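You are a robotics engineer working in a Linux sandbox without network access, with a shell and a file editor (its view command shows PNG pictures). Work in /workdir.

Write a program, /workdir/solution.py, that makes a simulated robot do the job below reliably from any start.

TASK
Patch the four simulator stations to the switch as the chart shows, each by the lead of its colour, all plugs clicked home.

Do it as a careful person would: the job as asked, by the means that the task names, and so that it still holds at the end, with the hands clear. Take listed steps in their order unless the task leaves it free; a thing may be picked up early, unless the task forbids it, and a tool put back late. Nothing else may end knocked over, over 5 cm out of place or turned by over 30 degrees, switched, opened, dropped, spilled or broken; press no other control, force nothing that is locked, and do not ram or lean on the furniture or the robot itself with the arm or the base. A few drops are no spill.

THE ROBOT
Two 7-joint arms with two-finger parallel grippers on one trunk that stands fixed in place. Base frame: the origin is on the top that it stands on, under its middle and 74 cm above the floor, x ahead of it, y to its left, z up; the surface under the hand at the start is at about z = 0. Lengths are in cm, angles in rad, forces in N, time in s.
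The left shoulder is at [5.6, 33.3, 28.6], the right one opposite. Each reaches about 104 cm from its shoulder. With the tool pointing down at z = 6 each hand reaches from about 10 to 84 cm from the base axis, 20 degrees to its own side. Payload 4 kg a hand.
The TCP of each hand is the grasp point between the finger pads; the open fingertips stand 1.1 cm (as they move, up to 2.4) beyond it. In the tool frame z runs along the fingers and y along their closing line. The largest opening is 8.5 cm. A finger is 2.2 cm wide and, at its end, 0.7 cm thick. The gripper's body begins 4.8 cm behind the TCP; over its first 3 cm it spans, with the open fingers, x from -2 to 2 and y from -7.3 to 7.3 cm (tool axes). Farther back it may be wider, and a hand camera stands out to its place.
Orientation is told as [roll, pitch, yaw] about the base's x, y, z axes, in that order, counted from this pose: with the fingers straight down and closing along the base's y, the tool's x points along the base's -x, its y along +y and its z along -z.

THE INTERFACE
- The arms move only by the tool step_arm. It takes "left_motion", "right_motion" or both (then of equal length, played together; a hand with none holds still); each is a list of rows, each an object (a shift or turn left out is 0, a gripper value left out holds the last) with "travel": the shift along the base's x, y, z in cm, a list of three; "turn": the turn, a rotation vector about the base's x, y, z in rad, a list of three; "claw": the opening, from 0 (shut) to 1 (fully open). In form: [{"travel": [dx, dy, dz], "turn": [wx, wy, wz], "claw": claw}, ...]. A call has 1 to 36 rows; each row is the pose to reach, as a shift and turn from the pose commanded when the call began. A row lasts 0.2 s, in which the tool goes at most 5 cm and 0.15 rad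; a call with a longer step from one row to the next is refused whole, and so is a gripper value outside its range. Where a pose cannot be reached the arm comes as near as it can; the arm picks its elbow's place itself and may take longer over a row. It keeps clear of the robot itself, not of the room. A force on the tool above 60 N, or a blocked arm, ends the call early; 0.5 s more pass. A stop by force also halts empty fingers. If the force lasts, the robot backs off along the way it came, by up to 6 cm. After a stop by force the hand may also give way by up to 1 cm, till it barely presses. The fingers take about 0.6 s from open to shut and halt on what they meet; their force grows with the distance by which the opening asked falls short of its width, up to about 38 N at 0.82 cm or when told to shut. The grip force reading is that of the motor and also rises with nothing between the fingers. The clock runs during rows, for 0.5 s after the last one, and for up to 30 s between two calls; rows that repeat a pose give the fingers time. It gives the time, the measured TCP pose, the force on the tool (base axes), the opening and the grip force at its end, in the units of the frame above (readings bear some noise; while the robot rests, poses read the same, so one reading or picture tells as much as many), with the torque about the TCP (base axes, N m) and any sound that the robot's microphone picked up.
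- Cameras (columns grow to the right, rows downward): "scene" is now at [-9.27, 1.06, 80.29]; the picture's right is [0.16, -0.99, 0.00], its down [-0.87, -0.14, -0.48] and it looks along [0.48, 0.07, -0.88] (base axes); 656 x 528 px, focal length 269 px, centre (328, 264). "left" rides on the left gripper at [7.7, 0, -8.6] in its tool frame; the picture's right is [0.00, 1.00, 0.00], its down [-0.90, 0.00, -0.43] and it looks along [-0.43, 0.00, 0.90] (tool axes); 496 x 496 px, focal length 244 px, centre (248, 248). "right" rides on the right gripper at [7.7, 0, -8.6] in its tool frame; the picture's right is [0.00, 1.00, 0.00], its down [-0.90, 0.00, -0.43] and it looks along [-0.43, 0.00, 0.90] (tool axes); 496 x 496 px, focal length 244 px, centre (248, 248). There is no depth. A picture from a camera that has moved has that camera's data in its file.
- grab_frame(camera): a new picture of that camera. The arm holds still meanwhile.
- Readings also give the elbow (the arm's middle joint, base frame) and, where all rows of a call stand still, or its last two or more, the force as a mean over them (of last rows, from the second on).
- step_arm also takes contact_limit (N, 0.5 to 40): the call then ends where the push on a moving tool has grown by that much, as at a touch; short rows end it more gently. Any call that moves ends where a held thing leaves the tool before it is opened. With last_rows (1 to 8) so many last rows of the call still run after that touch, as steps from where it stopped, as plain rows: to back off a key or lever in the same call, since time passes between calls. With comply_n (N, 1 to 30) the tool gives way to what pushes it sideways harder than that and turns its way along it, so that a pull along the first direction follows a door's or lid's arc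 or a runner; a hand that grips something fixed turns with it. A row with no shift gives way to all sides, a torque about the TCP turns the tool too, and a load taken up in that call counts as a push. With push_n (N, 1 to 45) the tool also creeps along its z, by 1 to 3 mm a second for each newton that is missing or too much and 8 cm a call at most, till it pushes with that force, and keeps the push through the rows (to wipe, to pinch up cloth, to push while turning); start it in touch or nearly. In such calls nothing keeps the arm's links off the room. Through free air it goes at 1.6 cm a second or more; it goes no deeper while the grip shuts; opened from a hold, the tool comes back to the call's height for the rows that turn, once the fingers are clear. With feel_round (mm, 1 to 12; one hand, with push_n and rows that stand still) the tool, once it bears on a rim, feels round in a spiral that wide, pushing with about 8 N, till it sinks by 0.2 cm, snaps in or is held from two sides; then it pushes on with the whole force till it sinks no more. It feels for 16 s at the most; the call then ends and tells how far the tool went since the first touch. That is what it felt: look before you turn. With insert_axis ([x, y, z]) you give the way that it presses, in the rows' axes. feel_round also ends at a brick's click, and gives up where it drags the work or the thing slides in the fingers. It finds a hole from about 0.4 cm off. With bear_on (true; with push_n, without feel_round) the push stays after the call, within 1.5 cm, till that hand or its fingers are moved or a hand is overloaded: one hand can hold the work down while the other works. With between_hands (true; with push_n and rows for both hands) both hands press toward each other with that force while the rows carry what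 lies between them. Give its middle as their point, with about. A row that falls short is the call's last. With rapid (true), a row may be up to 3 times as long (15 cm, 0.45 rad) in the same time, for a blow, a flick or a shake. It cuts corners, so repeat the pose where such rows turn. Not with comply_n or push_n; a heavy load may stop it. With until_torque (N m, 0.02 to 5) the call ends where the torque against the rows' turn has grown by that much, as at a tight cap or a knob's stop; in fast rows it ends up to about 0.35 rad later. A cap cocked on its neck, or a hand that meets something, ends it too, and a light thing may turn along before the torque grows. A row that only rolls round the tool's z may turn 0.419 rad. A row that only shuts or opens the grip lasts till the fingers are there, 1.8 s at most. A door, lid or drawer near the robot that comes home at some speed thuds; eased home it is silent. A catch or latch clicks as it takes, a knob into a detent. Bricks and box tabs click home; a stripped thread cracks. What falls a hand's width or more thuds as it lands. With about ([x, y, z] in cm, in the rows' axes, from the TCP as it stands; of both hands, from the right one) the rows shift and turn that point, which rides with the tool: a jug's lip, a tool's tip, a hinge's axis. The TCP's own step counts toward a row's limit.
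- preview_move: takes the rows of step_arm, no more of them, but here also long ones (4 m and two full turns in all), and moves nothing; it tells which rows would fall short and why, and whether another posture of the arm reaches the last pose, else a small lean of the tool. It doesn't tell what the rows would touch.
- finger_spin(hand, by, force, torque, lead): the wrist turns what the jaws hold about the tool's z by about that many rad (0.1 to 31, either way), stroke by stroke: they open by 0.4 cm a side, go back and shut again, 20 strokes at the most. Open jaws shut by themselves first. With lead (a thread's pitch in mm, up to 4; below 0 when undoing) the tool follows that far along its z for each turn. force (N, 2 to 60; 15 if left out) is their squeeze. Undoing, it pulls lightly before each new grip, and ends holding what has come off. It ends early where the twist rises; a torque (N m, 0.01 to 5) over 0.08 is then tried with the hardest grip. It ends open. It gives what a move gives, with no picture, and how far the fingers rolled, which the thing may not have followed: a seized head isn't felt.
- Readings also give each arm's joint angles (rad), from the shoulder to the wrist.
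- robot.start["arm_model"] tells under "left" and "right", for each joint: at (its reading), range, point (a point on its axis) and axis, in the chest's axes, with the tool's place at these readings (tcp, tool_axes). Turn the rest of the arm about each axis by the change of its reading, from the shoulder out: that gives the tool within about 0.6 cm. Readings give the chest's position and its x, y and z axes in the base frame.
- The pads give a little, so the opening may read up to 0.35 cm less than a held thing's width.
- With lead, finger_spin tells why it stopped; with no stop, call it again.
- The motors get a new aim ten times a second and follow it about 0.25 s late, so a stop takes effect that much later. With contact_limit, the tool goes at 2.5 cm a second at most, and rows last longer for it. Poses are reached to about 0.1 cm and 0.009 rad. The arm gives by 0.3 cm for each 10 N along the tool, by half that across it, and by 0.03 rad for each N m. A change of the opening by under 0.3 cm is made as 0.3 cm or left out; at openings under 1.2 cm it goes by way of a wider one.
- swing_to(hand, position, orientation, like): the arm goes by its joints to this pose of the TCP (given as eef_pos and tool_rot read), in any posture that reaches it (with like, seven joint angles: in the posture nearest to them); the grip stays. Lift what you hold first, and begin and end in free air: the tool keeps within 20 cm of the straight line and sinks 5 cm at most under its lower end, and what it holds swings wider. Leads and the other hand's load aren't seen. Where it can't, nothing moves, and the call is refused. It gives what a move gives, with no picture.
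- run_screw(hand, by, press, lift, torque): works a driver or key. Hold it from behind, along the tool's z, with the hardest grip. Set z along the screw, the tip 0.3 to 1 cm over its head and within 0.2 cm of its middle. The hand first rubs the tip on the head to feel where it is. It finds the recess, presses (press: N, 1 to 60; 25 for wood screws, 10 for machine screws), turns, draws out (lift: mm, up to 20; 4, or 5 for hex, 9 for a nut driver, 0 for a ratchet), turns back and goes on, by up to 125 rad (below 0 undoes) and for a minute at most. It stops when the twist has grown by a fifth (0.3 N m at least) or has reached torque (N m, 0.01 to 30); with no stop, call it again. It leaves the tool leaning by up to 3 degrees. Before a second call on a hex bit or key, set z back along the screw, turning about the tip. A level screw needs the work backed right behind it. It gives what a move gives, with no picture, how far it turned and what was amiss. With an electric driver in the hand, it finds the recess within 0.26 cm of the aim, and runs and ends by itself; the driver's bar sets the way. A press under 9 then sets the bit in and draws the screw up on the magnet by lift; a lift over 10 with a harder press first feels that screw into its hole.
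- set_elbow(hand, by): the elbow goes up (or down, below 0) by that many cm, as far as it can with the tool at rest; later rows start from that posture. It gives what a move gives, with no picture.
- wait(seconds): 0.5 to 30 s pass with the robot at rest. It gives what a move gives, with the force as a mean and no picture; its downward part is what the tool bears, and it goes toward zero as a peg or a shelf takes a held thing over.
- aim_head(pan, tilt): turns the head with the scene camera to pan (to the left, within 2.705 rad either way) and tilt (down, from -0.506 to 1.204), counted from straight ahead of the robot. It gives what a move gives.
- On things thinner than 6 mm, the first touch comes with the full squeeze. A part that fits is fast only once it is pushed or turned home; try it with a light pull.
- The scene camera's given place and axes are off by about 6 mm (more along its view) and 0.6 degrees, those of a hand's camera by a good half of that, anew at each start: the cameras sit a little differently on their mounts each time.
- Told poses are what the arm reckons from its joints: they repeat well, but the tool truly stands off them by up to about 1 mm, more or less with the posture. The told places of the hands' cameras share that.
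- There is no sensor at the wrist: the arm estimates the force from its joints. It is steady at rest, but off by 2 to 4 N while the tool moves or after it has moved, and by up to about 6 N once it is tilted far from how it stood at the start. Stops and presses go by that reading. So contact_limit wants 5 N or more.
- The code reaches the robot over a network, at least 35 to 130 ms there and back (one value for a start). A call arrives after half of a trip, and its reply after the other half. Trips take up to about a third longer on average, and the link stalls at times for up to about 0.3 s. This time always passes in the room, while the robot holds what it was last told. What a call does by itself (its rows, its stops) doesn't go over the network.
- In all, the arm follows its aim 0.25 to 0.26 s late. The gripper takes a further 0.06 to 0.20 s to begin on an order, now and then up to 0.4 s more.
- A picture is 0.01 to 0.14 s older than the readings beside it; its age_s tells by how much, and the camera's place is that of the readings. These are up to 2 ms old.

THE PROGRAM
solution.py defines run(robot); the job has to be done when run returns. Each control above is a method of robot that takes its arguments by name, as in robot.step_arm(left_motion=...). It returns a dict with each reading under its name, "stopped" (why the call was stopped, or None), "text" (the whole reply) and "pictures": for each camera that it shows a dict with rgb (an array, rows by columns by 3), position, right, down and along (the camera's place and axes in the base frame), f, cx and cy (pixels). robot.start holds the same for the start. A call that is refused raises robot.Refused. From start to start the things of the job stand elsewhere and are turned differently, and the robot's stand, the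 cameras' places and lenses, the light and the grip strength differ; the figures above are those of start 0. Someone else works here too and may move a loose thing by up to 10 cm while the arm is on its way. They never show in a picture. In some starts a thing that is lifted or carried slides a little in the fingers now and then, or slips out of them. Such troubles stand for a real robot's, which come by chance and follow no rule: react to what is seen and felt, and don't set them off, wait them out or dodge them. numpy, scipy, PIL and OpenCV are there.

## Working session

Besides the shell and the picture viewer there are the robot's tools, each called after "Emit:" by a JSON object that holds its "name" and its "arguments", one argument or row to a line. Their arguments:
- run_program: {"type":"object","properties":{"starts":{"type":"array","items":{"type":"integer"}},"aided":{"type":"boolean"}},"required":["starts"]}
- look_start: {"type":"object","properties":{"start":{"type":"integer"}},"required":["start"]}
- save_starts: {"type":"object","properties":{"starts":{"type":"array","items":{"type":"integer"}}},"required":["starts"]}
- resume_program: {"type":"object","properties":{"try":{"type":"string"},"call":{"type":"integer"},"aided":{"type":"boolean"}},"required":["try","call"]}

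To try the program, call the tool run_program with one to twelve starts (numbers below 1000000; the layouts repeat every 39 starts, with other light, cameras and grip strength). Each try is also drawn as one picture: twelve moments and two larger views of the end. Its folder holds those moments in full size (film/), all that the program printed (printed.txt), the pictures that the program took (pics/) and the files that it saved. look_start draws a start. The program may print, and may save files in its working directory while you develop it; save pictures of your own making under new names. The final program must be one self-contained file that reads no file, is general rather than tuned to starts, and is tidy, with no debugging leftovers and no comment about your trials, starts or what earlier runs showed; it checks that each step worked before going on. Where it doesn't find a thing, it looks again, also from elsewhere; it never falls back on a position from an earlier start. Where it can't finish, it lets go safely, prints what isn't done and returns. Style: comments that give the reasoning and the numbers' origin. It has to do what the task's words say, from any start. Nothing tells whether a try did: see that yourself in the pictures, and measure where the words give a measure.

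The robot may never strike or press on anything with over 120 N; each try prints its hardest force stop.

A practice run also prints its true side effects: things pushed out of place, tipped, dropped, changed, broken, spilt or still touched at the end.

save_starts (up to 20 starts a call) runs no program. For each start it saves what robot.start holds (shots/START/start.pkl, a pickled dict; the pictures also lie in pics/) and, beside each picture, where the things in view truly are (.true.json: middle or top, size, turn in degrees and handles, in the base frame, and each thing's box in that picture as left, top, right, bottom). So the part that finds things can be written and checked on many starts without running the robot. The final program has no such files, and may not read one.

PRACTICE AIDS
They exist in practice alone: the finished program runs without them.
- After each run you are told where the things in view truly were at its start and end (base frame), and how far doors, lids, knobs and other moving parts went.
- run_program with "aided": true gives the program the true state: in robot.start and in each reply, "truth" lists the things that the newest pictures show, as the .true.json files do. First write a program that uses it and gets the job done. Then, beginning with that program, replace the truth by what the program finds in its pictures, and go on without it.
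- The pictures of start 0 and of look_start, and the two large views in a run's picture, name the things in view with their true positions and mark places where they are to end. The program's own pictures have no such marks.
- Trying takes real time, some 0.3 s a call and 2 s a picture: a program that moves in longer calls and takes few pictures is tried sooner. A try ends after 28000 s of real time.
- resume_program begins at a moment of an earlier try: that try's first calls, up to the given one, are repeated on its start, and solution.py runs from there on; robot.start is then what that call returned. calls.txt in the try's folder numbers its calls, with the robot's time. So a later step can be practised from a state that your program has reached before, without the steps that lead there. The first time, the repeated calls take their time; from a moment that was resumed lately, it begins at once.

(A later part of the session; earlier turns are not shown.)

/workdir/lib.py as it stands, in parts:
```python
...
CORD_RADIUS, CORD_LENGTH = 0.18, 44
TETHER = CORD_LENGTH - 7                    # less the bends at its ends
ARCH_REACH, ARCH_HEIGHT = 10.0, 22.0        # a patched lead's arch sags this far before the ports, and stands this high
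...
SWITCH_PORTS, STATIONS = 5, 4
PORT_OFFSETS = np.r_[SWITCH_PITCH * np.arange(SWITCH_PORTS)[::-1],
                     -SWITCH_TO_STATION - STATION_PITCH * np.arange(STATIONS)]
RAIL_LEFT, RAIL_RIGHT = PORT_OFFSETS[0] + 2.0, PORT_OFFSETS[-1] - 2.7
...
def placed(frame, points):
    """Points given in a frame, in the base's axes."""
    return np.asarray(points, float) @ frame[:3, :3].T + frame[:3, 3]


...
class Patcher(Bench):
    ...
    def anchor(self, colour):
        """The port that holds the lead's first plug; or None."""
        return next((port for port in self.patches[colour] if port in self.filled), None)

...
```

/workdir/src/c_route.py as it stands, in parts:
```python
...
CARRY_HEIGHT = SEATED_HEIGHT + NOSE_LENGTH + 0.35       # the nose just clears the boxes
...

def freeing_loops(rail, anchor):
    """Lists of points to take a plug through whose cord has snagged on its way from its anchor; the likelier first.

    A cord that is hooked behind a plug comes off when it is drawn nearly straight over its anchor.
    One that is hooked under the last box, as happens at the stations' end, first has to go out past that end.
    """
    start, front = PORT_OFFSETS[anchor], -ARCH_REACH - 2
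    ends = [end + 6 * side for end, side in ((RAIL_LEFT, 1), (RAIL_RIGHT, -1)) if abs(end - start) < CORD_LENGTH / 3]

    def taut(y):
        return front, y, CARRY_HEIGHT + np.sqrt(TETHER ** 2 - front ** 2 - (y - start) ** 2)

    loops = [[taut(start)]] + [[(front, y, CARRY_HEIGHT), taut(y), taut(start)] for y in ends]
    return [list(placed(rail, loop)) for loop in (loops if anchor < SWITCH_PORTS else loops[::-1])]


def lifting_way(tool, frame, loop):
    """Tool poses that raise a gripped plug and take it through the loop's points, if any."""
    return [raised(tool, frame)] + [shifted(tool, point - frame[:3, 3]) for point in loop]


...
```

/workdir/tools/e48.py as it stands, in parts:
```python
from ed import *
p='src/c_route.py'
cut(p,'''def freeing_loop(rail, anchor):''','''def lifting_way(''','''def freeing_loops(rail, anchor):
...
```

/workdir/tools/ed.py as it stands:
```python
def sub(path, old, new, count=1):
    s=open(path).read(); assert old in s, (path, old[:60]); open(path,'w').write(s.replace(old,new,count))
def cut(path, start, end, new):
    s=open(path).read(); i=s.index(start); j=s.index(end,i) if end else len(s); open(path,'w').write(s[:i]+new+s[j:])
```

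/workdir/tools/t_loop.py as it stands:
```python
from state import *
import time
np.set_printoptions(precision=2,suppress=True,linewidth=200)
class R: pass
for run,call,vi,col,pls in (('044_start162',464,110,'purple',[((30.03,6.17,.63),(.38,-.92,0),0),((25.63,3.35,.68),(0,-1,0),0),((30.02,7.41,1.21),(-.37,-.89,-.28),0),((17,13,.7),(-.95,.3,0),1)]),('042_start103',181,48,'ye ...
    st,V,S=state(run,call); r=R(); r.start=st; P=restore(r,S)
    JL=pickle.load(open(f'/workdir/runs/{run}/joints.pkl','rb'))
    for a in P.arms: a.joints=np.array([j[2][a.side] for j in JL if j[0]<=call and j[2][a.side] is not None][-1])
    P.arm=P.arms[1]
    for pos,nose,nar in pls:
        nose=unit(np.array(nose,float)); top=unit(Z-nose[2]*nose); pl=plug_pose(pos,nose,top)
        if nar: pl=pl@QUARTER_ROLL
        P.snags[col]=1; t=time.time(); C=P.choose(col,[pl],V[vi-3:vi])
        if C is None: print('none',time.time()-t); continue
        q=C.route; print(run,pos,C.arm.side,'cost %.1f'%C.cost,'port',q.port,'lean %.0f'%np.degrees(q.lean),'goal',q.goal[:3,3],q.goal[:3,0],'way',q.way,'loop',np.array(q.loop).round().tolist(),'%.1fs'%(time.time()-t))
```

View /workdir/v/a.png

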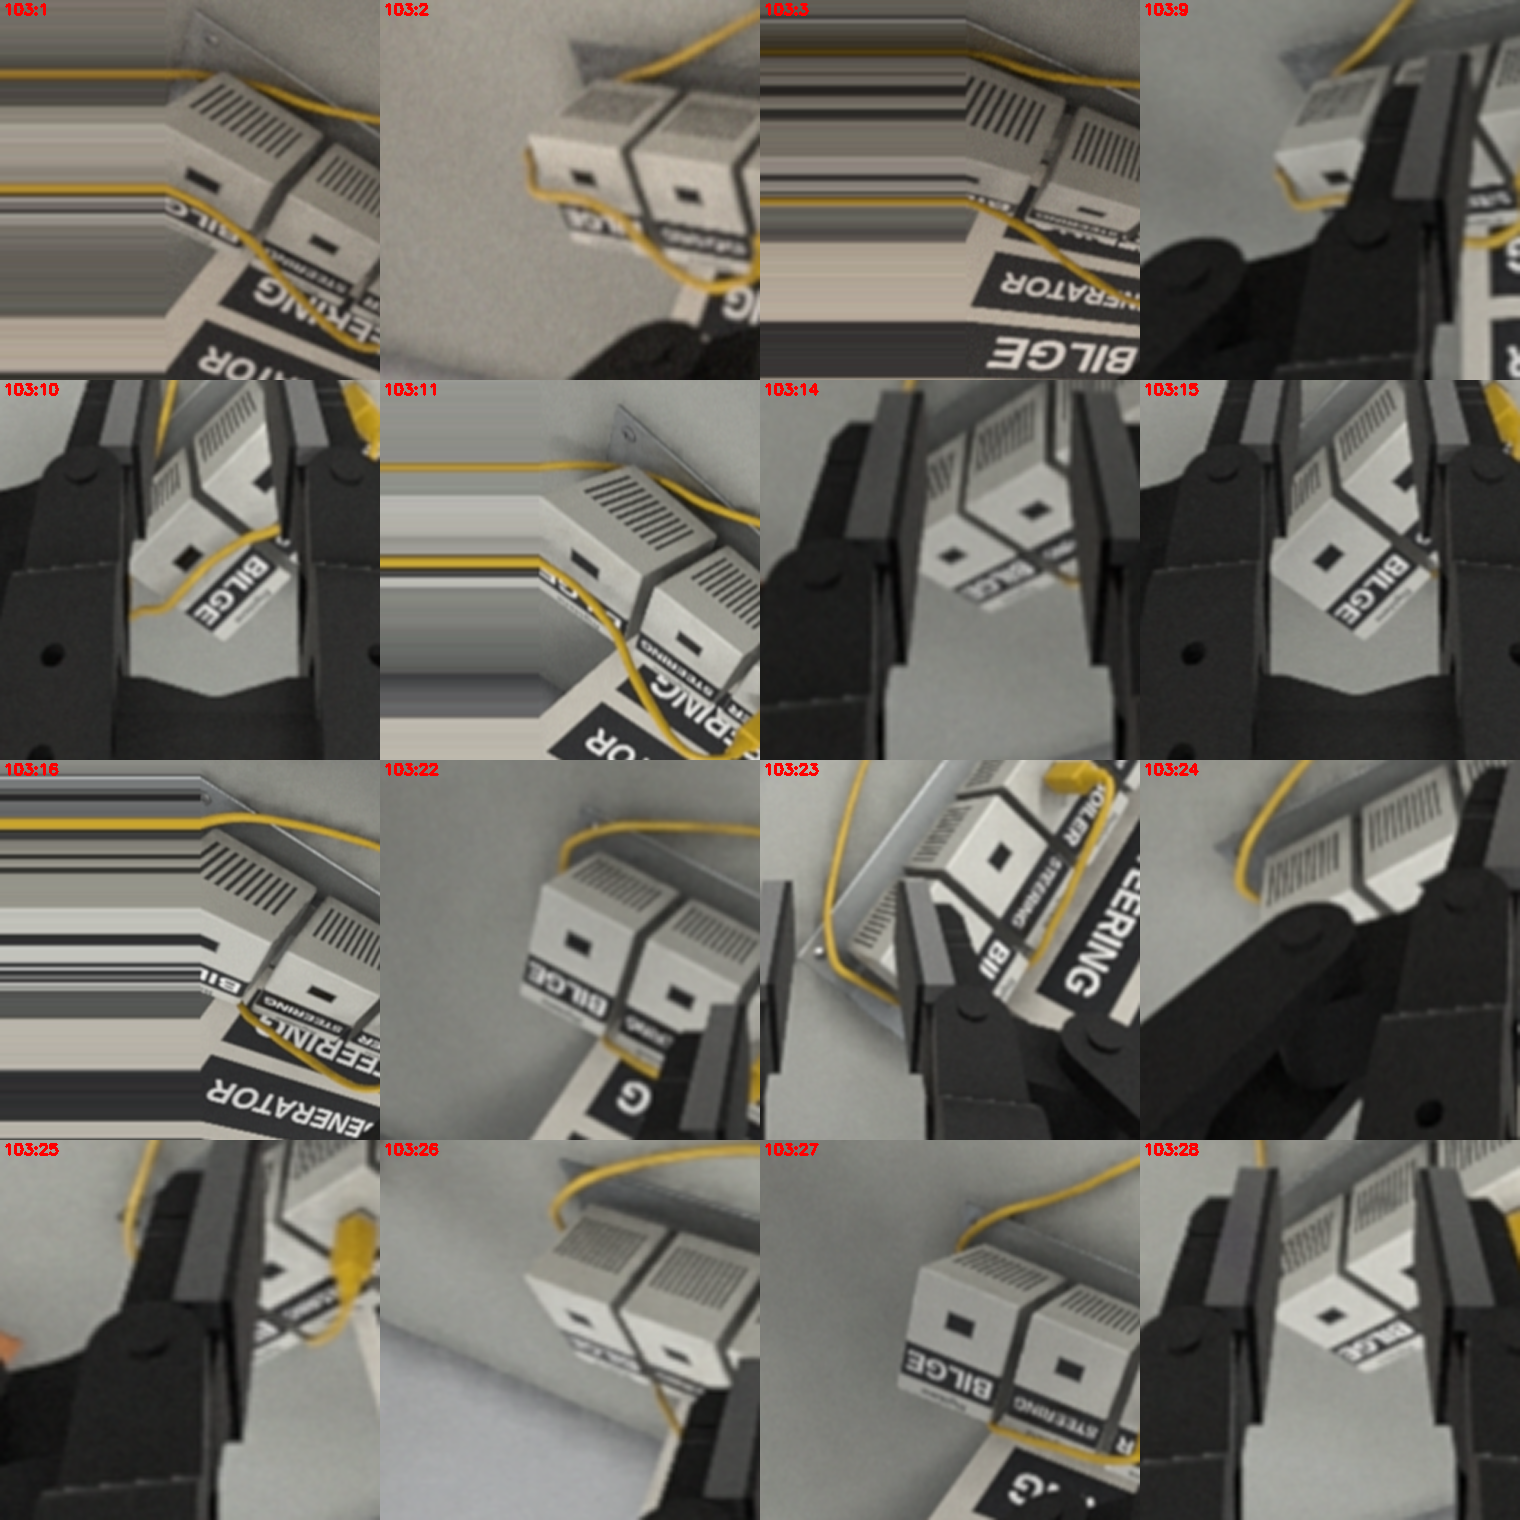

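```bash
cd /workdir; cat > tools/e49.py <<'EOF'
from ed import *
p='src/c_route.py'
cut(p,'''def freeing_loops(rail, anchor):''','''def lifting_way(''','''def freeing_loops(rail, anchor):
    """Lists of points to take a plug through whose cord has snagged on its way from its anchor; the likelier first.

    A cord that is hooked behind a plug comes off when it is drawn nearly straight over its anchor.
    One that is hooked under a corner of the last box, as happens at the stations' end, first has to be
    unwound round that end: 20 cm from the corners, for with more slack it would only fall behind the box.
    """
    start, front = PORT_OFFSETS[anchor], -ARCH_REACH - 2
    ends = [end + 11 * side for end, side in ((RAIL_LEFT, 1), (RAIL_RIGHT, -1)) if abs(end - start) < CORD_LENGTH / 3]

    def taut(x, y):
        return x, y, CARRY_HEIGHT + np.sqrt(TETHER ** 2 - x ** 2 - (y - start) ** 2)

    loops = [[taut(front, start)]] + [[(front, y, 15), (2, y, 15), taut(2, y), taut(front, start)] for y in ends]
    return [list(placed(rail, loop)) for loop in (loops if anchor < SWITCH_PORTS else loops[::-1])]


''')
EOF
PYTHONPATH=tools python tools/e49.py; tools/build.sh tools/dev_log.py; cd tools; python t_loop.py; sed -i 's/+520/+330/' x_resume.py; cat dev_log.py x_resume.py > x_both.py; cd ..; tools/build.sh tools/x_both.py
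```

```text
044_start162 (30.03, 6.17, 0.63) left cost 4.1 port None lean 80 goal [25.28 10.11  0.65] [-0.71 -0.71  0.  ] way [-1.18  0.    0.  ] loop [[25.0, 21.0, 44.0]] 1.6s
044_start162 (25.63, 3.35, 0.68) left cost 11.0 port 8 lean 54 goal [ 36.83 -13.17   7.44] [ 0.  0. -1.] way [-1.65  0.    0.  ] loop [[25.0, 21.0, 44.0]] 2.8s
044_start162 (30.02, 7.41, 1.21) left cost 6.0 port 8 lean 70 goal [ 36.83 -13.17   7.44] [ 0.  0. -1.] way [-1.17  0.    0.  ] loop [[25.0, 21.0, 44.0]] 1.7s
044_start162 (17, 13, 0.7) left cost 7.7 port None lean 80 goal [21.78 13.6   0.65] [-0.92 -0.38  0.  ] way [0.7 0.  0. ] loop [[25.0, 21.0, 44.0]] 3.5s
042_start103 (29.8, 2.1, 0.75) right cost 15.5 port 0 lean 30 goal [41.83 24.45  7.44] [ 0.  0. -1.] way [0.96 0.   0.  ] loop [[30.0, -27.0, 15.0], [44.0, -27.0, 15.0], [44.0, -27.0, 36.0], [30.0, -2.0, 44.0]] 5.6s
042_start103 (31, 9, 0.65) left cost 15.8 port None lean 118 goal [30.26 -0.22  0.65] [-1.  0.  0.] way [1.54 0.   0.  ] loop [[30.0, -27.0, 15.0], [44.0, -27.0, 15.0], [44.0, -27.0, 36.0], [30.0, -2.0, 44.0]] 4.2s
```

```bash
cd /workdir && ls runs | tail -20 && wc -l src/*.py && cat tools/build.sh && cat tools/x_both.py && cat tools/dev_log.py
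```

```text
042_start125
042_start126
042_start129
042_start132
042_start136
042_start137
043_start103
044_start157
044_start162
044_start163
044_start166
044_start167
044_start172
044_start174
044_start177
044_start182
044_start183
044_start186
044_start187
045_start103
   121 src/a_head.py
   224 src/b_plan.py
   317 src/c_route.py
   235 src/d_arm.py
   105 src/e_rail.py
   107 src/f_chart.py
   227 src/g_plug.py
   199 src/h_bench.py
   677 src/i_job.py
  2212 total
#!/bin/bash
# build.sh [extra dev file appended]
cd /workdir; cat src/[a-z]_*.py > lib.py; cp lib.py solution.py
if [ -n "$1" ]; then cat "$1" >> solution.py; fi
python -m py_compile solution.py

# ---- development logging
import sys, pickle, time, traceback, functools, builtins
_run = run; CAP = 3000
def run(robot):
    np.set_printoptions(precision=2, suppress=True, linewidth=220)
    LOG, TXT, JL, ST = [], [], [], dict(clock=0, truth=None, n=0)
    def say(*a): TXT.append('%6.1f #%d v%d ' % (ST['clock'], ST['n'], len(LOG)) + ' '.join(str(x) for x in a))
    G = globals(); STUCK = []; POS = []
    G['print'] = lambda *a: (say('PRINT', *a) if not hasattr(a[0], 'told') else None)
    def call2(r):
        a = ST['P'].arm; return dict(a.play([{'travel': [0, 0, 0]}]), stopped=r['stopped'], text='')
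    class Spy:
        Refused = robot.Refused; start = robot.start
        def __getattr__(self, name):
            def call(**k):
                ST['n'] += 1
                if ST['clock'] > CAP: raise TimeoutError('cap')
                try: r = getattr(robot, name)(**k)
                except robot.Refused as e:
                    say('REFUSAL', name, k.get('hand'), str(e)[:60], 'from', JL and JL[-1][2].get(k.get('hand')), 'like', np.array(k.get('like', 0)).round(3).tolist()); raise
                ST['clock'] = r.get('clock', ST['clock'])
                if r.get('truth') and r.get('pictures'): ST['truth'] = r['truth']
                heard = [l for l in r['text'].split('\n') if 'heard' in l or 'first touch' in l]
                if r.get('stopped') or heard:
                    sides = [s for s in ('left', 'right') if s + '_motion' in k]
                    say('   ', name, {a: b for a, b in k.items() if 'motion' not in a and a not in ('position','orientation','like')}, r.get('stopped'), heard, ['F%s at%s w%.2f' % (np.array(r[s + '_force']), np.array(r[s + '_eef_pos']), r[s + '_gripper_width']) for s in sides])
                    if 'feel_round' in k and ST.get('P') and ST['P'].held is not None:
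                        P = ST['P']; P.arm.read(r); say('    SEAT est', np.linalg.solve(P.arm.rail, P.arm.tool @ P.held)[:3, 3] - [0, PORT_OFFSETS[ST['port']], SEATED_HEIGHT])
                ST['text'] = r['text']; POS.append({s: np.array(r.get(s + '_eef_pos', 0)) for s in ('left', 'right')}); JL.append((ST['n'], name, {s: r.get(s + '_joint angles') for s in ('left', 'right')}))
                if name == 'preview_move' and 'short' in r['text']: say('PREVIEW', r['text'][:260])
                return r
            return call
    def truths(colour):
        return [(np.array(t['centre']), round(t['yaw']), t['tilt'], t['foot_top_z'][1]) for t in ST['truth'] or [] if t['name'] == colour + ' network plug']
    def near(c, p): return sorted(truths(c), key=lambda t: np.linalg.norm(t[0] - p))[:1]
    def ps(P): return '%s nose%s roll%.0f' % (P[:3, 3], P[:3, 0], np.degrees(np.arctan2(P[2, 1], P[2, 2])))
    def hs(H): 
        G = np.linalg.inv(H); return 'tip%s lean%.1f' % (G[:3, 3] + FINGER_REACH * G[:3, 2], np.degrees(np.arctan2(-G[2, 2], G[0, 2])))
    def wrap(owner, name, show, before=None):
        if not isinstance(owner, dict) and not hasattr(owner, name): return
        f = getattr(owner, name) if not isinstance(owner, dict) else owner[name]
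        def g(*a, **k):
            t = time.process_time()
            if before: before(*a)
            try: r = f(*a, **k)
            except Setback as e:
                if not hasattr(e, 'told'): say('SETBACK in', name, ':', e, [l for l in ST['text'].split('\n') if 'short' in l] if 'short' in str(e) else '', mis()); e.told = 1; 'no free way' in str(e) and STUCK.append(ST['travel'])
                raise
            m = show(r, *a) if show else None
            if m: say(name, m, '(%.1fs)' % (time.process_time() - t))
            return r
        if isinstance(owner, dict): owner[name] = g
        else: setattr(owner, name, g)
    wrap(Arm, 'picture', lambda v, arm: LOG.append((arm.side, dict(rgb=v.rgb, told=v.told, camera=v.camera, focal=v.focal, centre=v.centre, tool=v.tool, opening=v.opening, truth=[t for t in ST['truth'] or [] if 'plug' in t['name']], note=None))))
    wrap(G, 'fit_plug', lambda r, *a: ST.update(fit=r))
    def mis(): return 'mis %.2f/%.2f' % ST['fit'][1:] if ST.get('fit') else 'nofit'
    def cs(C):
        if not C: return 'none'
        if C.route.loop: say('LOOP', np.array(C.route.loop).round().tolist())
        r = C.route
        return '%s plug%s port %s lean %.0f roll %.2f cost %.1f %s way%s' % (C.arm.side, C.plug[:2, 3].round(), r.port, np.degrees(r.lean), r.frame[2, 1], C.cost, ps(r.goal) if r.port is None else r.goal[:2, 2].round(), r.way)
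    wrap(Patcher, '__init__', lambda r, s, *a: ST.update(P=s))
    wrap(Patcher, 'survey', lambda r, s, arm: '%s %s' % (arm.side, arm.rail[:2, 3]))
    wrap(Patcher, 'study_chart', lambda r, *a: str(r))
    wrap(Patcher, 'look_for', lambda r, s, c, *a: '%s %s %s T%s' % (c, s.arm.side, [ps(p) for p in r[0]], [t for t in truths(c) if not 6.5 < t[0][2] < 6.95]))
    wrap(Patcher, 'way_to_port', lambda r, *a: cs(r) if len(a) == 4 else None); wrap(Patcher, 'way_to_spot', lambda r, *a: cs(r))
    wrap(Patcher, 'look_again', lambda r, s, c, *a: LOG[-1][1].update(note=('near', c, r)) or ps(r) + ' ' + mis())
    wrap(Patcher, 'grip', lambda r, s, c, *a: 'w %.2f %s' % (s.arm.opening, hs(s.held)))
    wrap(Patcher, 'onward_route', lambda r, *a: 'port %d seat%s run %s way%s' % (r.port, r.goal[:2, 2].round(), r.run_in, r.way))
    wrap(Patcher, 'check_hold', lambda r, s, c, *a: LOG[-1][1].update(note=('held', c, s.arm.tool @ s.held)) or '%s %s at %s T%s' % (hs(s.held), mis(), placed(s.arm.tool @ s.held, [.65, 0, 0]), near(c, s.arm.tool[:3, 3])))
    wrap(Patcher, 'push_home', lambda r, s, c, R: 'DONE %s %d' % (c, R.port), lambda s, c, R: ST.update(port=R.port))
    wrap(Arm, 'press_down', lambda r, a, *n: ('snap' if a.snaps > ST['snaps'] else 'NOSNAP F%s' % a.force) + ' sank %.2f' % (ST['z'] - a.tool[2, 3]), lambda a, *n: ST.update(snaps=a.snaps, z=a.tool[2, 3]))
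    wrap(Patcher, 'arrange', lambda r, s, *a: str(r) + str(s.last_seen))
    wrap(Arm, 'is_held_sideways', lambda r, a: '%s %.2f' % (r, np.linalg.norm(POS[-2][a.side] - POS[-3][a.side]))); wrap(Patcher, 'push_from_behind', lambda r, *a: 'done'); wrap(G, 'lying_on', lambda r, *a: str(dict(r)))
    wrap(Patcher, 'cord_holds', lambda r, *a: '%d' % len(r)); wrap(RoutePlanner, 'pull', lambda r, s, h, l, y: r and '%s lean %.0f to %s' % (ps(h), np.degrees(l), r[1][-1][:3, 3])); wrap(Patcher, 'pull_cord', lambda r, s, c, *a: 'pulled T%s' % truths(c)); wrap(G, 'cord_line', lambda r, v, c, *a: '%s n %d %s' % (c, len(r), r[::4].round(1).tolist()))
    wrap(Patcher, 'travel', None, lambda s, arm, q, goal=None: ST.update(travel=dict(side=arm.side, a=arm.joints, b=q, goal=goal, rail=s.rail, chart=s.chart, filled=dict(s.filled), other=s.other(arm).joints)))
    wrap(Patcher, 'inspect', lambda r, s: 'filled %s raised %s' % (sorted(s.filled), s.raised))
    wrap(Patcher, 'offsets_in', lambda r, s, v, p: '%s el%.0f %s' % (s.arm.side, np.degrees(np.arcsin(unit(v.camera[:3, 3] - port_points(s.rail)[p].mean(0))[2])), {k: None if o is None else o[1:].round(2).tolist() for k, o in r.items()}))
    wrap(Patcher, 'press_again', lambda r, s, p, o: 'PRESSED %d %s' % (p, o)); wrap(Patcher, 'release', lambda r, s, seat: 'seat%s z%s' % (seat[:2, 2].round(), s.arm.tool[:3, 2]))
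    wrap(Patcher, 'look_across', lambda r, s, arm, p, a: 'none' if not r else None)
    wrap(Patcher, 'withdraw', lambda r, s, arm, *a: 'to %s' % arm.tool[:3, 3])
    wrap(Patcher, 'lay_down', lambda r, *a: 'laid')
    for name in G.get('EXTRA_WRAPS', []): wrap(Patcher, name, lambda r, *a: 'ok ' + str(r)[:150])
    wrap(Patcher, 'back_away', None); wrap(Patcher, 'sweep_port', lambda r, s, R: 'SWEPT %s F%s' % ((s.arm.tool @ s.held - R.goal)[:3, 3], s.arm.force)); wrap(Patcher, 'finds_port', lambda r, *a: str(r)); wrap(Patcher, 'off_seat', lambda r, s, *a: '%s F%s' % (r, s.arm.force))
    for name in ('advance', 'let_go', 'plug_in'): wrap(Patcher, name, None)
    try: _run(Spy())
    except TimeoutError: say('CAP')
    except Exception: say('CRASH', traceback.format_exc()); builtins.print(TXT[-1][-150:])
    finally:
        P = ST.get('P')
        say('END filled', sorted(P.filled) if P else None, 'setbacks', sum('SETBACK' in l for l in TXT)); builtins.print(TXT[-1])
        pickle.dump(STUCK, open('stuck.pkl', 'wb'))
        pickle.dump(JL, open('joints.pkl', 'wb'))
        open('log.txt', 'w').write('\n'.join(TXT) + '\n')
        pickle.dump(LOG, open('views.pkl', 'wb'))

def restore(robot, S):
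    P=Patcher(robot); P.chart=np.array(S['chart']); P.filled=dict(S['filled'])
    for a in P.arms: a.mount=np.array(S['mount'][a.side]); P.rail=a.rail=np.array(S['rail'][a.side])
    P.presses={p:[] for p in P.filled}
    P.patches={'red':(2,5),'yellow':(0,6),'green':(4,7),'purple':(1,8)}
    P.last_seen={c:placed(P.rail,[-12,8 if c in('red','green') else -10,0]) for c in P.patches}
    return P
SA={'mount': {'left': [[0.999992, 0.00013, 0.003904, -0.119533], [-0.00016, 0.999971, 0.007578, -0.00561], [-0.003903, -0.007578, 0.999964, -0.664018], [0.0, 0.0, 0.0, 1.0]], 'right': [[0.999916, -0.005492, -0.011728, -0.102229], [0.005417, 0.999965, -0.006416, 0.022139], [0.011763, 0.006352, 0.999911, 0.473069], [0.0, 0.0, 0.0, 1.0]]}, 'rail': {'left': [[0.999998, -0.002189, 0.0, 36.782032], [0.002189, 0.999998, 0.0, 10.830675], [0.0, 0.0, 1.0, 0.0], [0.0, 0.0, 0.0, 1.0]], 'right': [[0.999994, 0.00351, 0.0, 36.845169], [-0.00351, 0.999994, 0.0, 10.999645], [0.0, 0.0, 1.0, 0.0], [0.0, 0.0, 0.0, 1.0]]}, 'chart': [[0.505503, -0.018188, -0.862633, 45.949519], [0.009195, 0.999835, -0.015692, 2.85072], [0.862776, 0.0, 0.505587, 0.0], [0.0, 0.0, 0.0, 1.0]], 'filled': {2: 'red', 5: 'red', 6: 'yellow', 0: 'yellow', 4: 'green', 7: 'green', 1: 'purple'}}
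SB={'mount': {'left': [[0.999997, -0.000247, -0.002261, 0.207149], [0.000262, 0.99998, 0.006339, -0.13882], [0.002259, -0.006339, 0.999977, -0.684054], [0.0, 0.0, 0.0, 1.0]], 'right': [[0.99999, 0.003227, -0.003067, -0.09849], [-0.003221, 0.999993, 0.001998, 0.025594], [0.003074, -0.001988, 0.999993, 0.069738], [0.0, 0.0, 0.0, 1.0]]}, 'rail': {'left': [[0.999993, -0.003833, 0.0, 41.718935], [0.003833, 0.999993, 0.0, 11.025443], [0.0, 0.0, 1.0, 0.0], [0.0, 0.0, 0.0, 1.0]], 'right': [[0.999999, -0.001679, 0.0, 41.852195], [0.001679, 0.999999, 0.0, 10.854481], [0.0, 0.0, 1.0, 0.0], [0.0, 0.0, 0.0, 1.0]]}, 'chart': [[0.505549, 0.012167, -0.862712, 49.89954], [-0.006151, 0.999926, 0.010497, 3.056741], [0.862776, 0.0, 0.505587, 0.0], [0.0, 0.0, 0.0, 1.0]], 'filled': {2: 'red', 5: 'red', 6: 'yellow'}}

def _run(robot):
    global CAP
    a=robot.start['clock']>700; CAP=robot.start['clock']+330
    P=restore(robot,SA if a else SB); col='purple' if a else 'yellow'
    P.patches={c:p for c,p in P.patches.items() if c==col or all(k in P.filled for k in p)}
    P.arm=P.arms[1]; P.snags[col]=1; P.last_seen[col]=np.array([30,5,0.])
    P.measure=lambda:None; P.patch_all()

# ---- development logging
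import sys, pickle, time, traceback, functools, builtins
_run = run; CAP = 3000
def run(robot):
    np.set_printoptions(precision=2, suppress=True, linewidth=220)
    LOG, TXT, JL, ST = [], [], [], dict(clock=0, truth=None, n=0)
    def say(*a): TXT.append('%6.1f #%d v%d ' % (ST['clock'], ST['n'], len(LOG)) + ' '.join(str(x) for x in a))
    G = globals(); STUCK = []; POS = []
    G['print'] = lambda *a: (say('PRINT', *a) if not hasattr(a[0], 'told') else None)
    def call2(r):
        a = ST['P'].arm; return dict(a.play([{'travel': [0, 0, 0]}]), stopped=r['stopped'], text='')
    class Spy:
        Refused = robot.Refused; start = robot.start
        def __getattr__(self, name):
            def call(**k):
                ST['n'] += 1
                if ST['clock'] > CAP: raise TimeoutError('cap')
                try: r = getattr(robot, name)(**k)
                except robot.Refused as e:
                    say('REFUSAL', name, k.get('hand'), str(e)[:60], 'from', JL and JL[-1][2].get(k.get('hand')), 'like', np.array(k.get('like', 0)).round(3).tolist()); raise
                ST['clock'] = r.get('clock', ST['clock'])
                if r.get('truth') and r.get('pictures'): ST['truth'] = r['truth']
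                heard = [l for l in r['text'].split('\n') if 'heard' in l or 'first touch' in l]
                if r.get('stopped') or heard:
                    sides = [s for s in ('left', 'right') if s + '_motion' in k]
                    say('   ', name, {a: b for a, b in k.items() if 'motion' not in a and a not in ('position','orientation','like')}, r.get('stopped'), heard, ['F%s at%s w%.2f' % (np.array(r[s + '_force']), np.array(r[s + '_eef_pos']), r[s + '_gripper_width']) for s in sides])
                    if 'feel_round' in k and ST.get('P') and ST['P'].held is not None:
                        P = ST['P']; P.arm.read(r); say('    SEAT est', np.linalg.solve(P.arm.rail, P.arm.tool @ P.held)[:3, 3] - [0, PORT_OFFSETS[ST['port']], SEATED_HEIGHT])
                ST['text'] = r['text']; POS.append({s: np.array(r.get(s + '_eef_pos', 0)) for s in ('left', 'right')}); JL.append((ST['n'], name, {s: r.get(s + '_joint angles') for s in ('left', 'right')}))
                if name == 'preview_move' and 'short' in r['text']: say('PREVIEW', r['text'][:260])
                return r
            return call
    def truths(colour):
        return [(np.array(t['centre']), round(t['yaw']), t['tilt'], t['foot_top_z'][1]) for t in ST['truth'] or [] if t['name'] == colour + ' network plug']
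    def near(c, p): return sorted(truths(c), key=lambda t: np.linalg.norm(t[0] - p))[:1]
    def ps(P): return '%s nose%s roll%.0f' % (P[:3, 3], P[:3, 0], np.degrees(np.arctan2(P[2, 1], P[2, 2])))
    def hs(H): 
        G = np.linalg.inv(H); return 'tip%s lean%.1f' % (G[:3, 3] + FINGER_REACH * G[:3, 2], np.degrees(np.arctan2(-G[2, 2], G[0, 2])))
    def wrap(owner, name, show, before=None):
        if not isinstance(owner, dict) and not hasattr(owner, name): return
        f = getattr(owner, name) if not isinstance(owner, dict) else owner[name]
        def g(*a, **k):
            t = time.process_time()
            if before: before(*a)
            try: r = f(*a, **k)
            except Setback as e:
                if not hasattr(e, 'told'): say('SETBACK in', name, ':', e, [l for l in ST['text'].split('\n') if 'short' in l] if 'short' in str(e) else '', mis()); e.told = 1; 'no free way' in str(e) and STUCK.append(ST['travel'])
                raise
            m = show(r, *a) if show else None
            if m: say(name, m, '(%.1fs)' % (time.process_time() - t))
            return r
        if isinstance(owner, dict): owner[name] = g
        else: setattr(owner, name, g)
    wrap(Arm, 'picture', lambda v, arm: LOG.append((arm.side, dict(rgb=v.rgb, told=v.told, camera=v.camera, focal=v.focal, centre=v.centre, tool=v.tool, opening=v.opening, truth=[t for t in ST['truth'] or [] if 'plug' in t['name']], note=None))))
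    wrap(G, 'fit_plug', lambda r, *a: ST.update(fit=r))
    def mis(): return 'mis %.2f/%.2f' % ST['fit'][1:] if ST.get('fit') else 'nofit'
    def cs(C):
        if not C: return 'none'
        if C.route.loop: say('LOOP', np.array(C.route.loop).round().tolist())
        r = C.route
        return '%s plug%s port %s lean %.0f roll %.2f cost %.1f %s way%s' % (C.arm.side, C.plug[:2, 3].round(), r.port, np.degrees(r.lean), r.frame[2, 1], C.cost, ps(r.goal) if r.port is None else r.goal[:2, 2].round(), r.way)
    wrap(Patcher, '__init__', lambda r, s, *a: ST.update(P=s))
    wrap(Patcher, 'survey', lambda r, s, arm: '%s %s' % (arm.side, arm.rail[:2, 3]))
    wrap(Patcher, 'study_chart', lambda r, *a: str(r))
    wrap(Patcher, 'look_for', lambda r, s, c, *a: '%s %s %s T%s' % (c, s.arm.side, [ps(p) for p in r[0]], [t for t in truths(c) if not 6.5 < t[0][2] < 6.95]))
    wrap(Patcher, 'way_to_port', lambda r, *a: cs(r) if len(a) == 4 else None); wrap(Patcher, 'way_to_spot', lambda r, *a: cs(r))
    wrap(Patcher, 'look_again', lambda r, s, c, *a: LOG[-1][1].update(note=('near', c, r)) or ps(r) + ' ' + mis())
    wrap(Patcher, 'grip', lambda r, s, c, *a: 'w %.2f %s' % (s.arm.opening, hs(s.held)))
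    wrap(Patcher, 'onward_route', lambda r, *a: 'port %d seat%s run %s way%s' % (r.port, r.goal[:2, 2].round(), r.run_in, r.way))
    wrap(Patcher, 'check_hold', lambda r, s, c, *a: LOG[-1][1].update(note=('held', c, s.arm.tool @ s.held)) or '%s %s at %s T%s' % (hs(s.held), mis(), placed(s.arm.tool @ s.held, [.65, 0, 0]), near(c, s.arm.tool[:3, 3])))
    wrap(Patcher, 'push_home', lambda r, s, c, R: 'DONE %s %d' % (c, R.port), lambda s, c, R: ST.update(port=R.port))
    wrap(Arm, 'press_down', lambda r, a, *n: ('snap' if a.snaps > ST['snaps'] else 'NOSNAP F%s' % a.force) + ' sank %.2f' % (ST['z'] - a.tool[2, 3]), lambda a, *n: ST.update(snaps=a.snaps, z=a.tool[2, 3]))
    wrap(Patcher, 'arrange', lambda r, s, *a: str(r) + str(s.last_seen))
    wrap(Arm, 'is_held_sideways', lambda r, a: '%s %.2f' % (r, np.linalg.norm(POS[-2][a.side] - POS[-3][a.side]))); wrap(Patcher, 'push_from_behind', lambda r, *a: 'done'); wrap(G, 'lying_on', lambda r, *a: str(dict(r)))
    wrap(Patcher, 'cord_holds', lambda r, *a: '%d' % len(r)); wrap(RoutePlanner, 'pull', lambda r, s, h, l, y: r and '%s lean %.0f to %s' % (ps(h), np.degrees(l), r[1][-1][:3, 3])); wrap(Patcher, 'pull_cord', lambda r, s, c, *a: 'pulled T%s' % truths(c)); wrap(G, 'cord_line', lambda r, v, c, *a: '%s n %d %s' % (c, len(r), r[::4].round(1).tolist()))
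    wrap(Patcher, 'travel', None, lambda s, arm, q, goal=None: ST.update(travel=dict(side=arm.side, a=arm.joints, b=q, goal=goal, rail=s.rail, chart=s.chart, filled=dict(s.filled), other=s.other(arm).joints)))
    wrap(Patcher, 'inspect', lambda r, s: 'filled %s raised %s' % (sorted(s.filled), s.raised))
    wrap(Patcher, 'offsets_in', lambda r, s, v, p: '%s el%.0f %s' % (s.arm.side, np.degrees(np.arcsin(unit(v.camera[:3, 3] - port_points(s.rail)[p].mean(0))[2])), {k: None if o is None else o[1:].round(2).tolist() for k, o in r.items()}))
    wrap(Patcher, 'press_again', lambda r, s, p, o: 'PRESSED %d %s' % (p, o)); wrap(Patcher, 'release', lambda r, s, seat: 'seat%s z%s' % (seat[:2, 2].round(), s.arm.tool[:3, 2]))
    wrap(Patcher, 'look_across', lambda r, s, arm, p, a: 'none' if not r else None)
    wrap(Patcher, 'withdraw', lambda r, s, arm, *a: 'to %s' % arm.tool[:3, 3])
    wrap(Patcher, 'lay_down', lambda r, *a: 'laid')
    for name in G.get('EXTRA_WRAPS', []): wrap(Patcher, name, lambda r, *a: 'ok ' + str(r)[:150])
    wrap(Patcher, 'back_away', None); wrap(Patcher, 'sweep_port', lambda r, s, R: 'SWEPT %s F%s' % ((s.arm.tool @ s.held - R.goal)[:3, 3], s.arm.force)); wrap(Patcher, 'finds_port', lambda r, *a: str(r)); wrap(Patcher, 'off_seat', lambda r, s, *a: '%s F%s' % (r, s.arm.force))
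    for name in ('advance', 'let_go', 'plug_in'): wrap(Patcher, name, None)
    try: _run(Spy())
    except TimeoutError: say('CAP')
    except Exception: say('CRASH', traceback.format_exc()); builtins.print(TXT[-1][-150:])
    finally:
        P = ST.get('P')
        say('END filled', sorted(P.filled) if P else None, 'setbacks', sum('SETBACK' in l for l in TXT)); builtins.print(TXT[-1])
        pickle.dump(STUCK, open('stuck.pkl', 'wb'))
        pickle.dump(JL, open('joints.pkl', 'wb'))
        open('log.txt', 'w').write('\n'.join(TXT) + '\n')
        pickle.dump(LOG, open('views.pkl', 'wb'))
```

Emit:
{"name": "resume_program", "arguments": {
  "try": "042_start103",
  "call": 173
}}

```text
start 103: the program ran to its end; ended at 707 s after 117 calls; force stops 0; side effects: none; picture: runs/046_start103/film.png
truly, at the start (base frame, cm): red patch lead middle [33.7, 22.9, 0.3]; red network plug middle [29.3, 10.0, 0.7], turned 170.0 degrees; red network plug middle [33.4, 9.2, 0.7], turned 170.0 degrees; yellow patch lead middle [32.3, -10.6, 0.3]; yellow network plug middle [30.3, 2.9, 0.7], turned 0.0 degrees; yellow network plug middle [34.5, 2.8, 0.7], turned -1.0 degrees; green patch lead middle [22.8, 29.8, 0.3]; green network plug middle [24.6, 16.3, 0.7], turned -164.0 degrees; green network plug middle [28.6, 17.5, 0.7], turned -164.0 degrees; purple patch lead middle [24.3, -4.3, 0.3]; purple network plug middle [17.0, 7.3, 0.7], turned 24.0 degrees; purple network plug middle [20.9, 9.0, 0.7], turned 24.0 degrees; patch chart middle [59.8, 8.9, 13.3], turned -90.0 degrees; orange cloth middle [34.7, -40.3, 1.9], its own corners [[27.6, -34.1, 2.8], [32.4, -40.0, 0.1], [30.6, -46.3, 0.1], [41.6, -33.2, 0.1]], 27% lying open
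truly, at the end (base frame, cm): red patch lead middle [40.7, 18.5, 6.5]; red network plug middle [41.7, 3.8, 6.8], turned 91.0 degrees; red network plug middle [41.7, 17.9, 6.8], turned 91.0 degrees; yellow patch lead middle [34.5, -6.1, 3.6]; yellow network plug middle [23.2, 7.5, 0.9], turned 179.0 degrees; green patch lead middle [22.8, 29.8, 0.3]; green network plug middle [24.6, 16.3, 0.7], turned -164.0 degrees; green network plug middle [28.6, 17.5, 0.7], turned -164.0 degrees; purple patch lead middle [24.2, -4.3, 0.3]; purple network plug middle [17.0, 7.3, 0.7], turned 24.0 degrees; purple network plug middle [20.8, 9.0, 0.7], turned 23.0 degrees; lens brush middle [29.9, -57.0, 4.8], turned -90.0 degrees; small spray bottle middle [36.6, -57.0, 5.0], turned -90.0 degrees; air duster can middle [23.3, -57.0, 5.0], turned -90.0 degrees; teal caddy middle [33.3, -72.5, 1.4], turned -90.0 degrees; swab tube middle [43.3, -57.0, 4.0], turned -90.0 degrees
 707.0 #118 v31 END filled [2, 5, 6] setbacks 3
```

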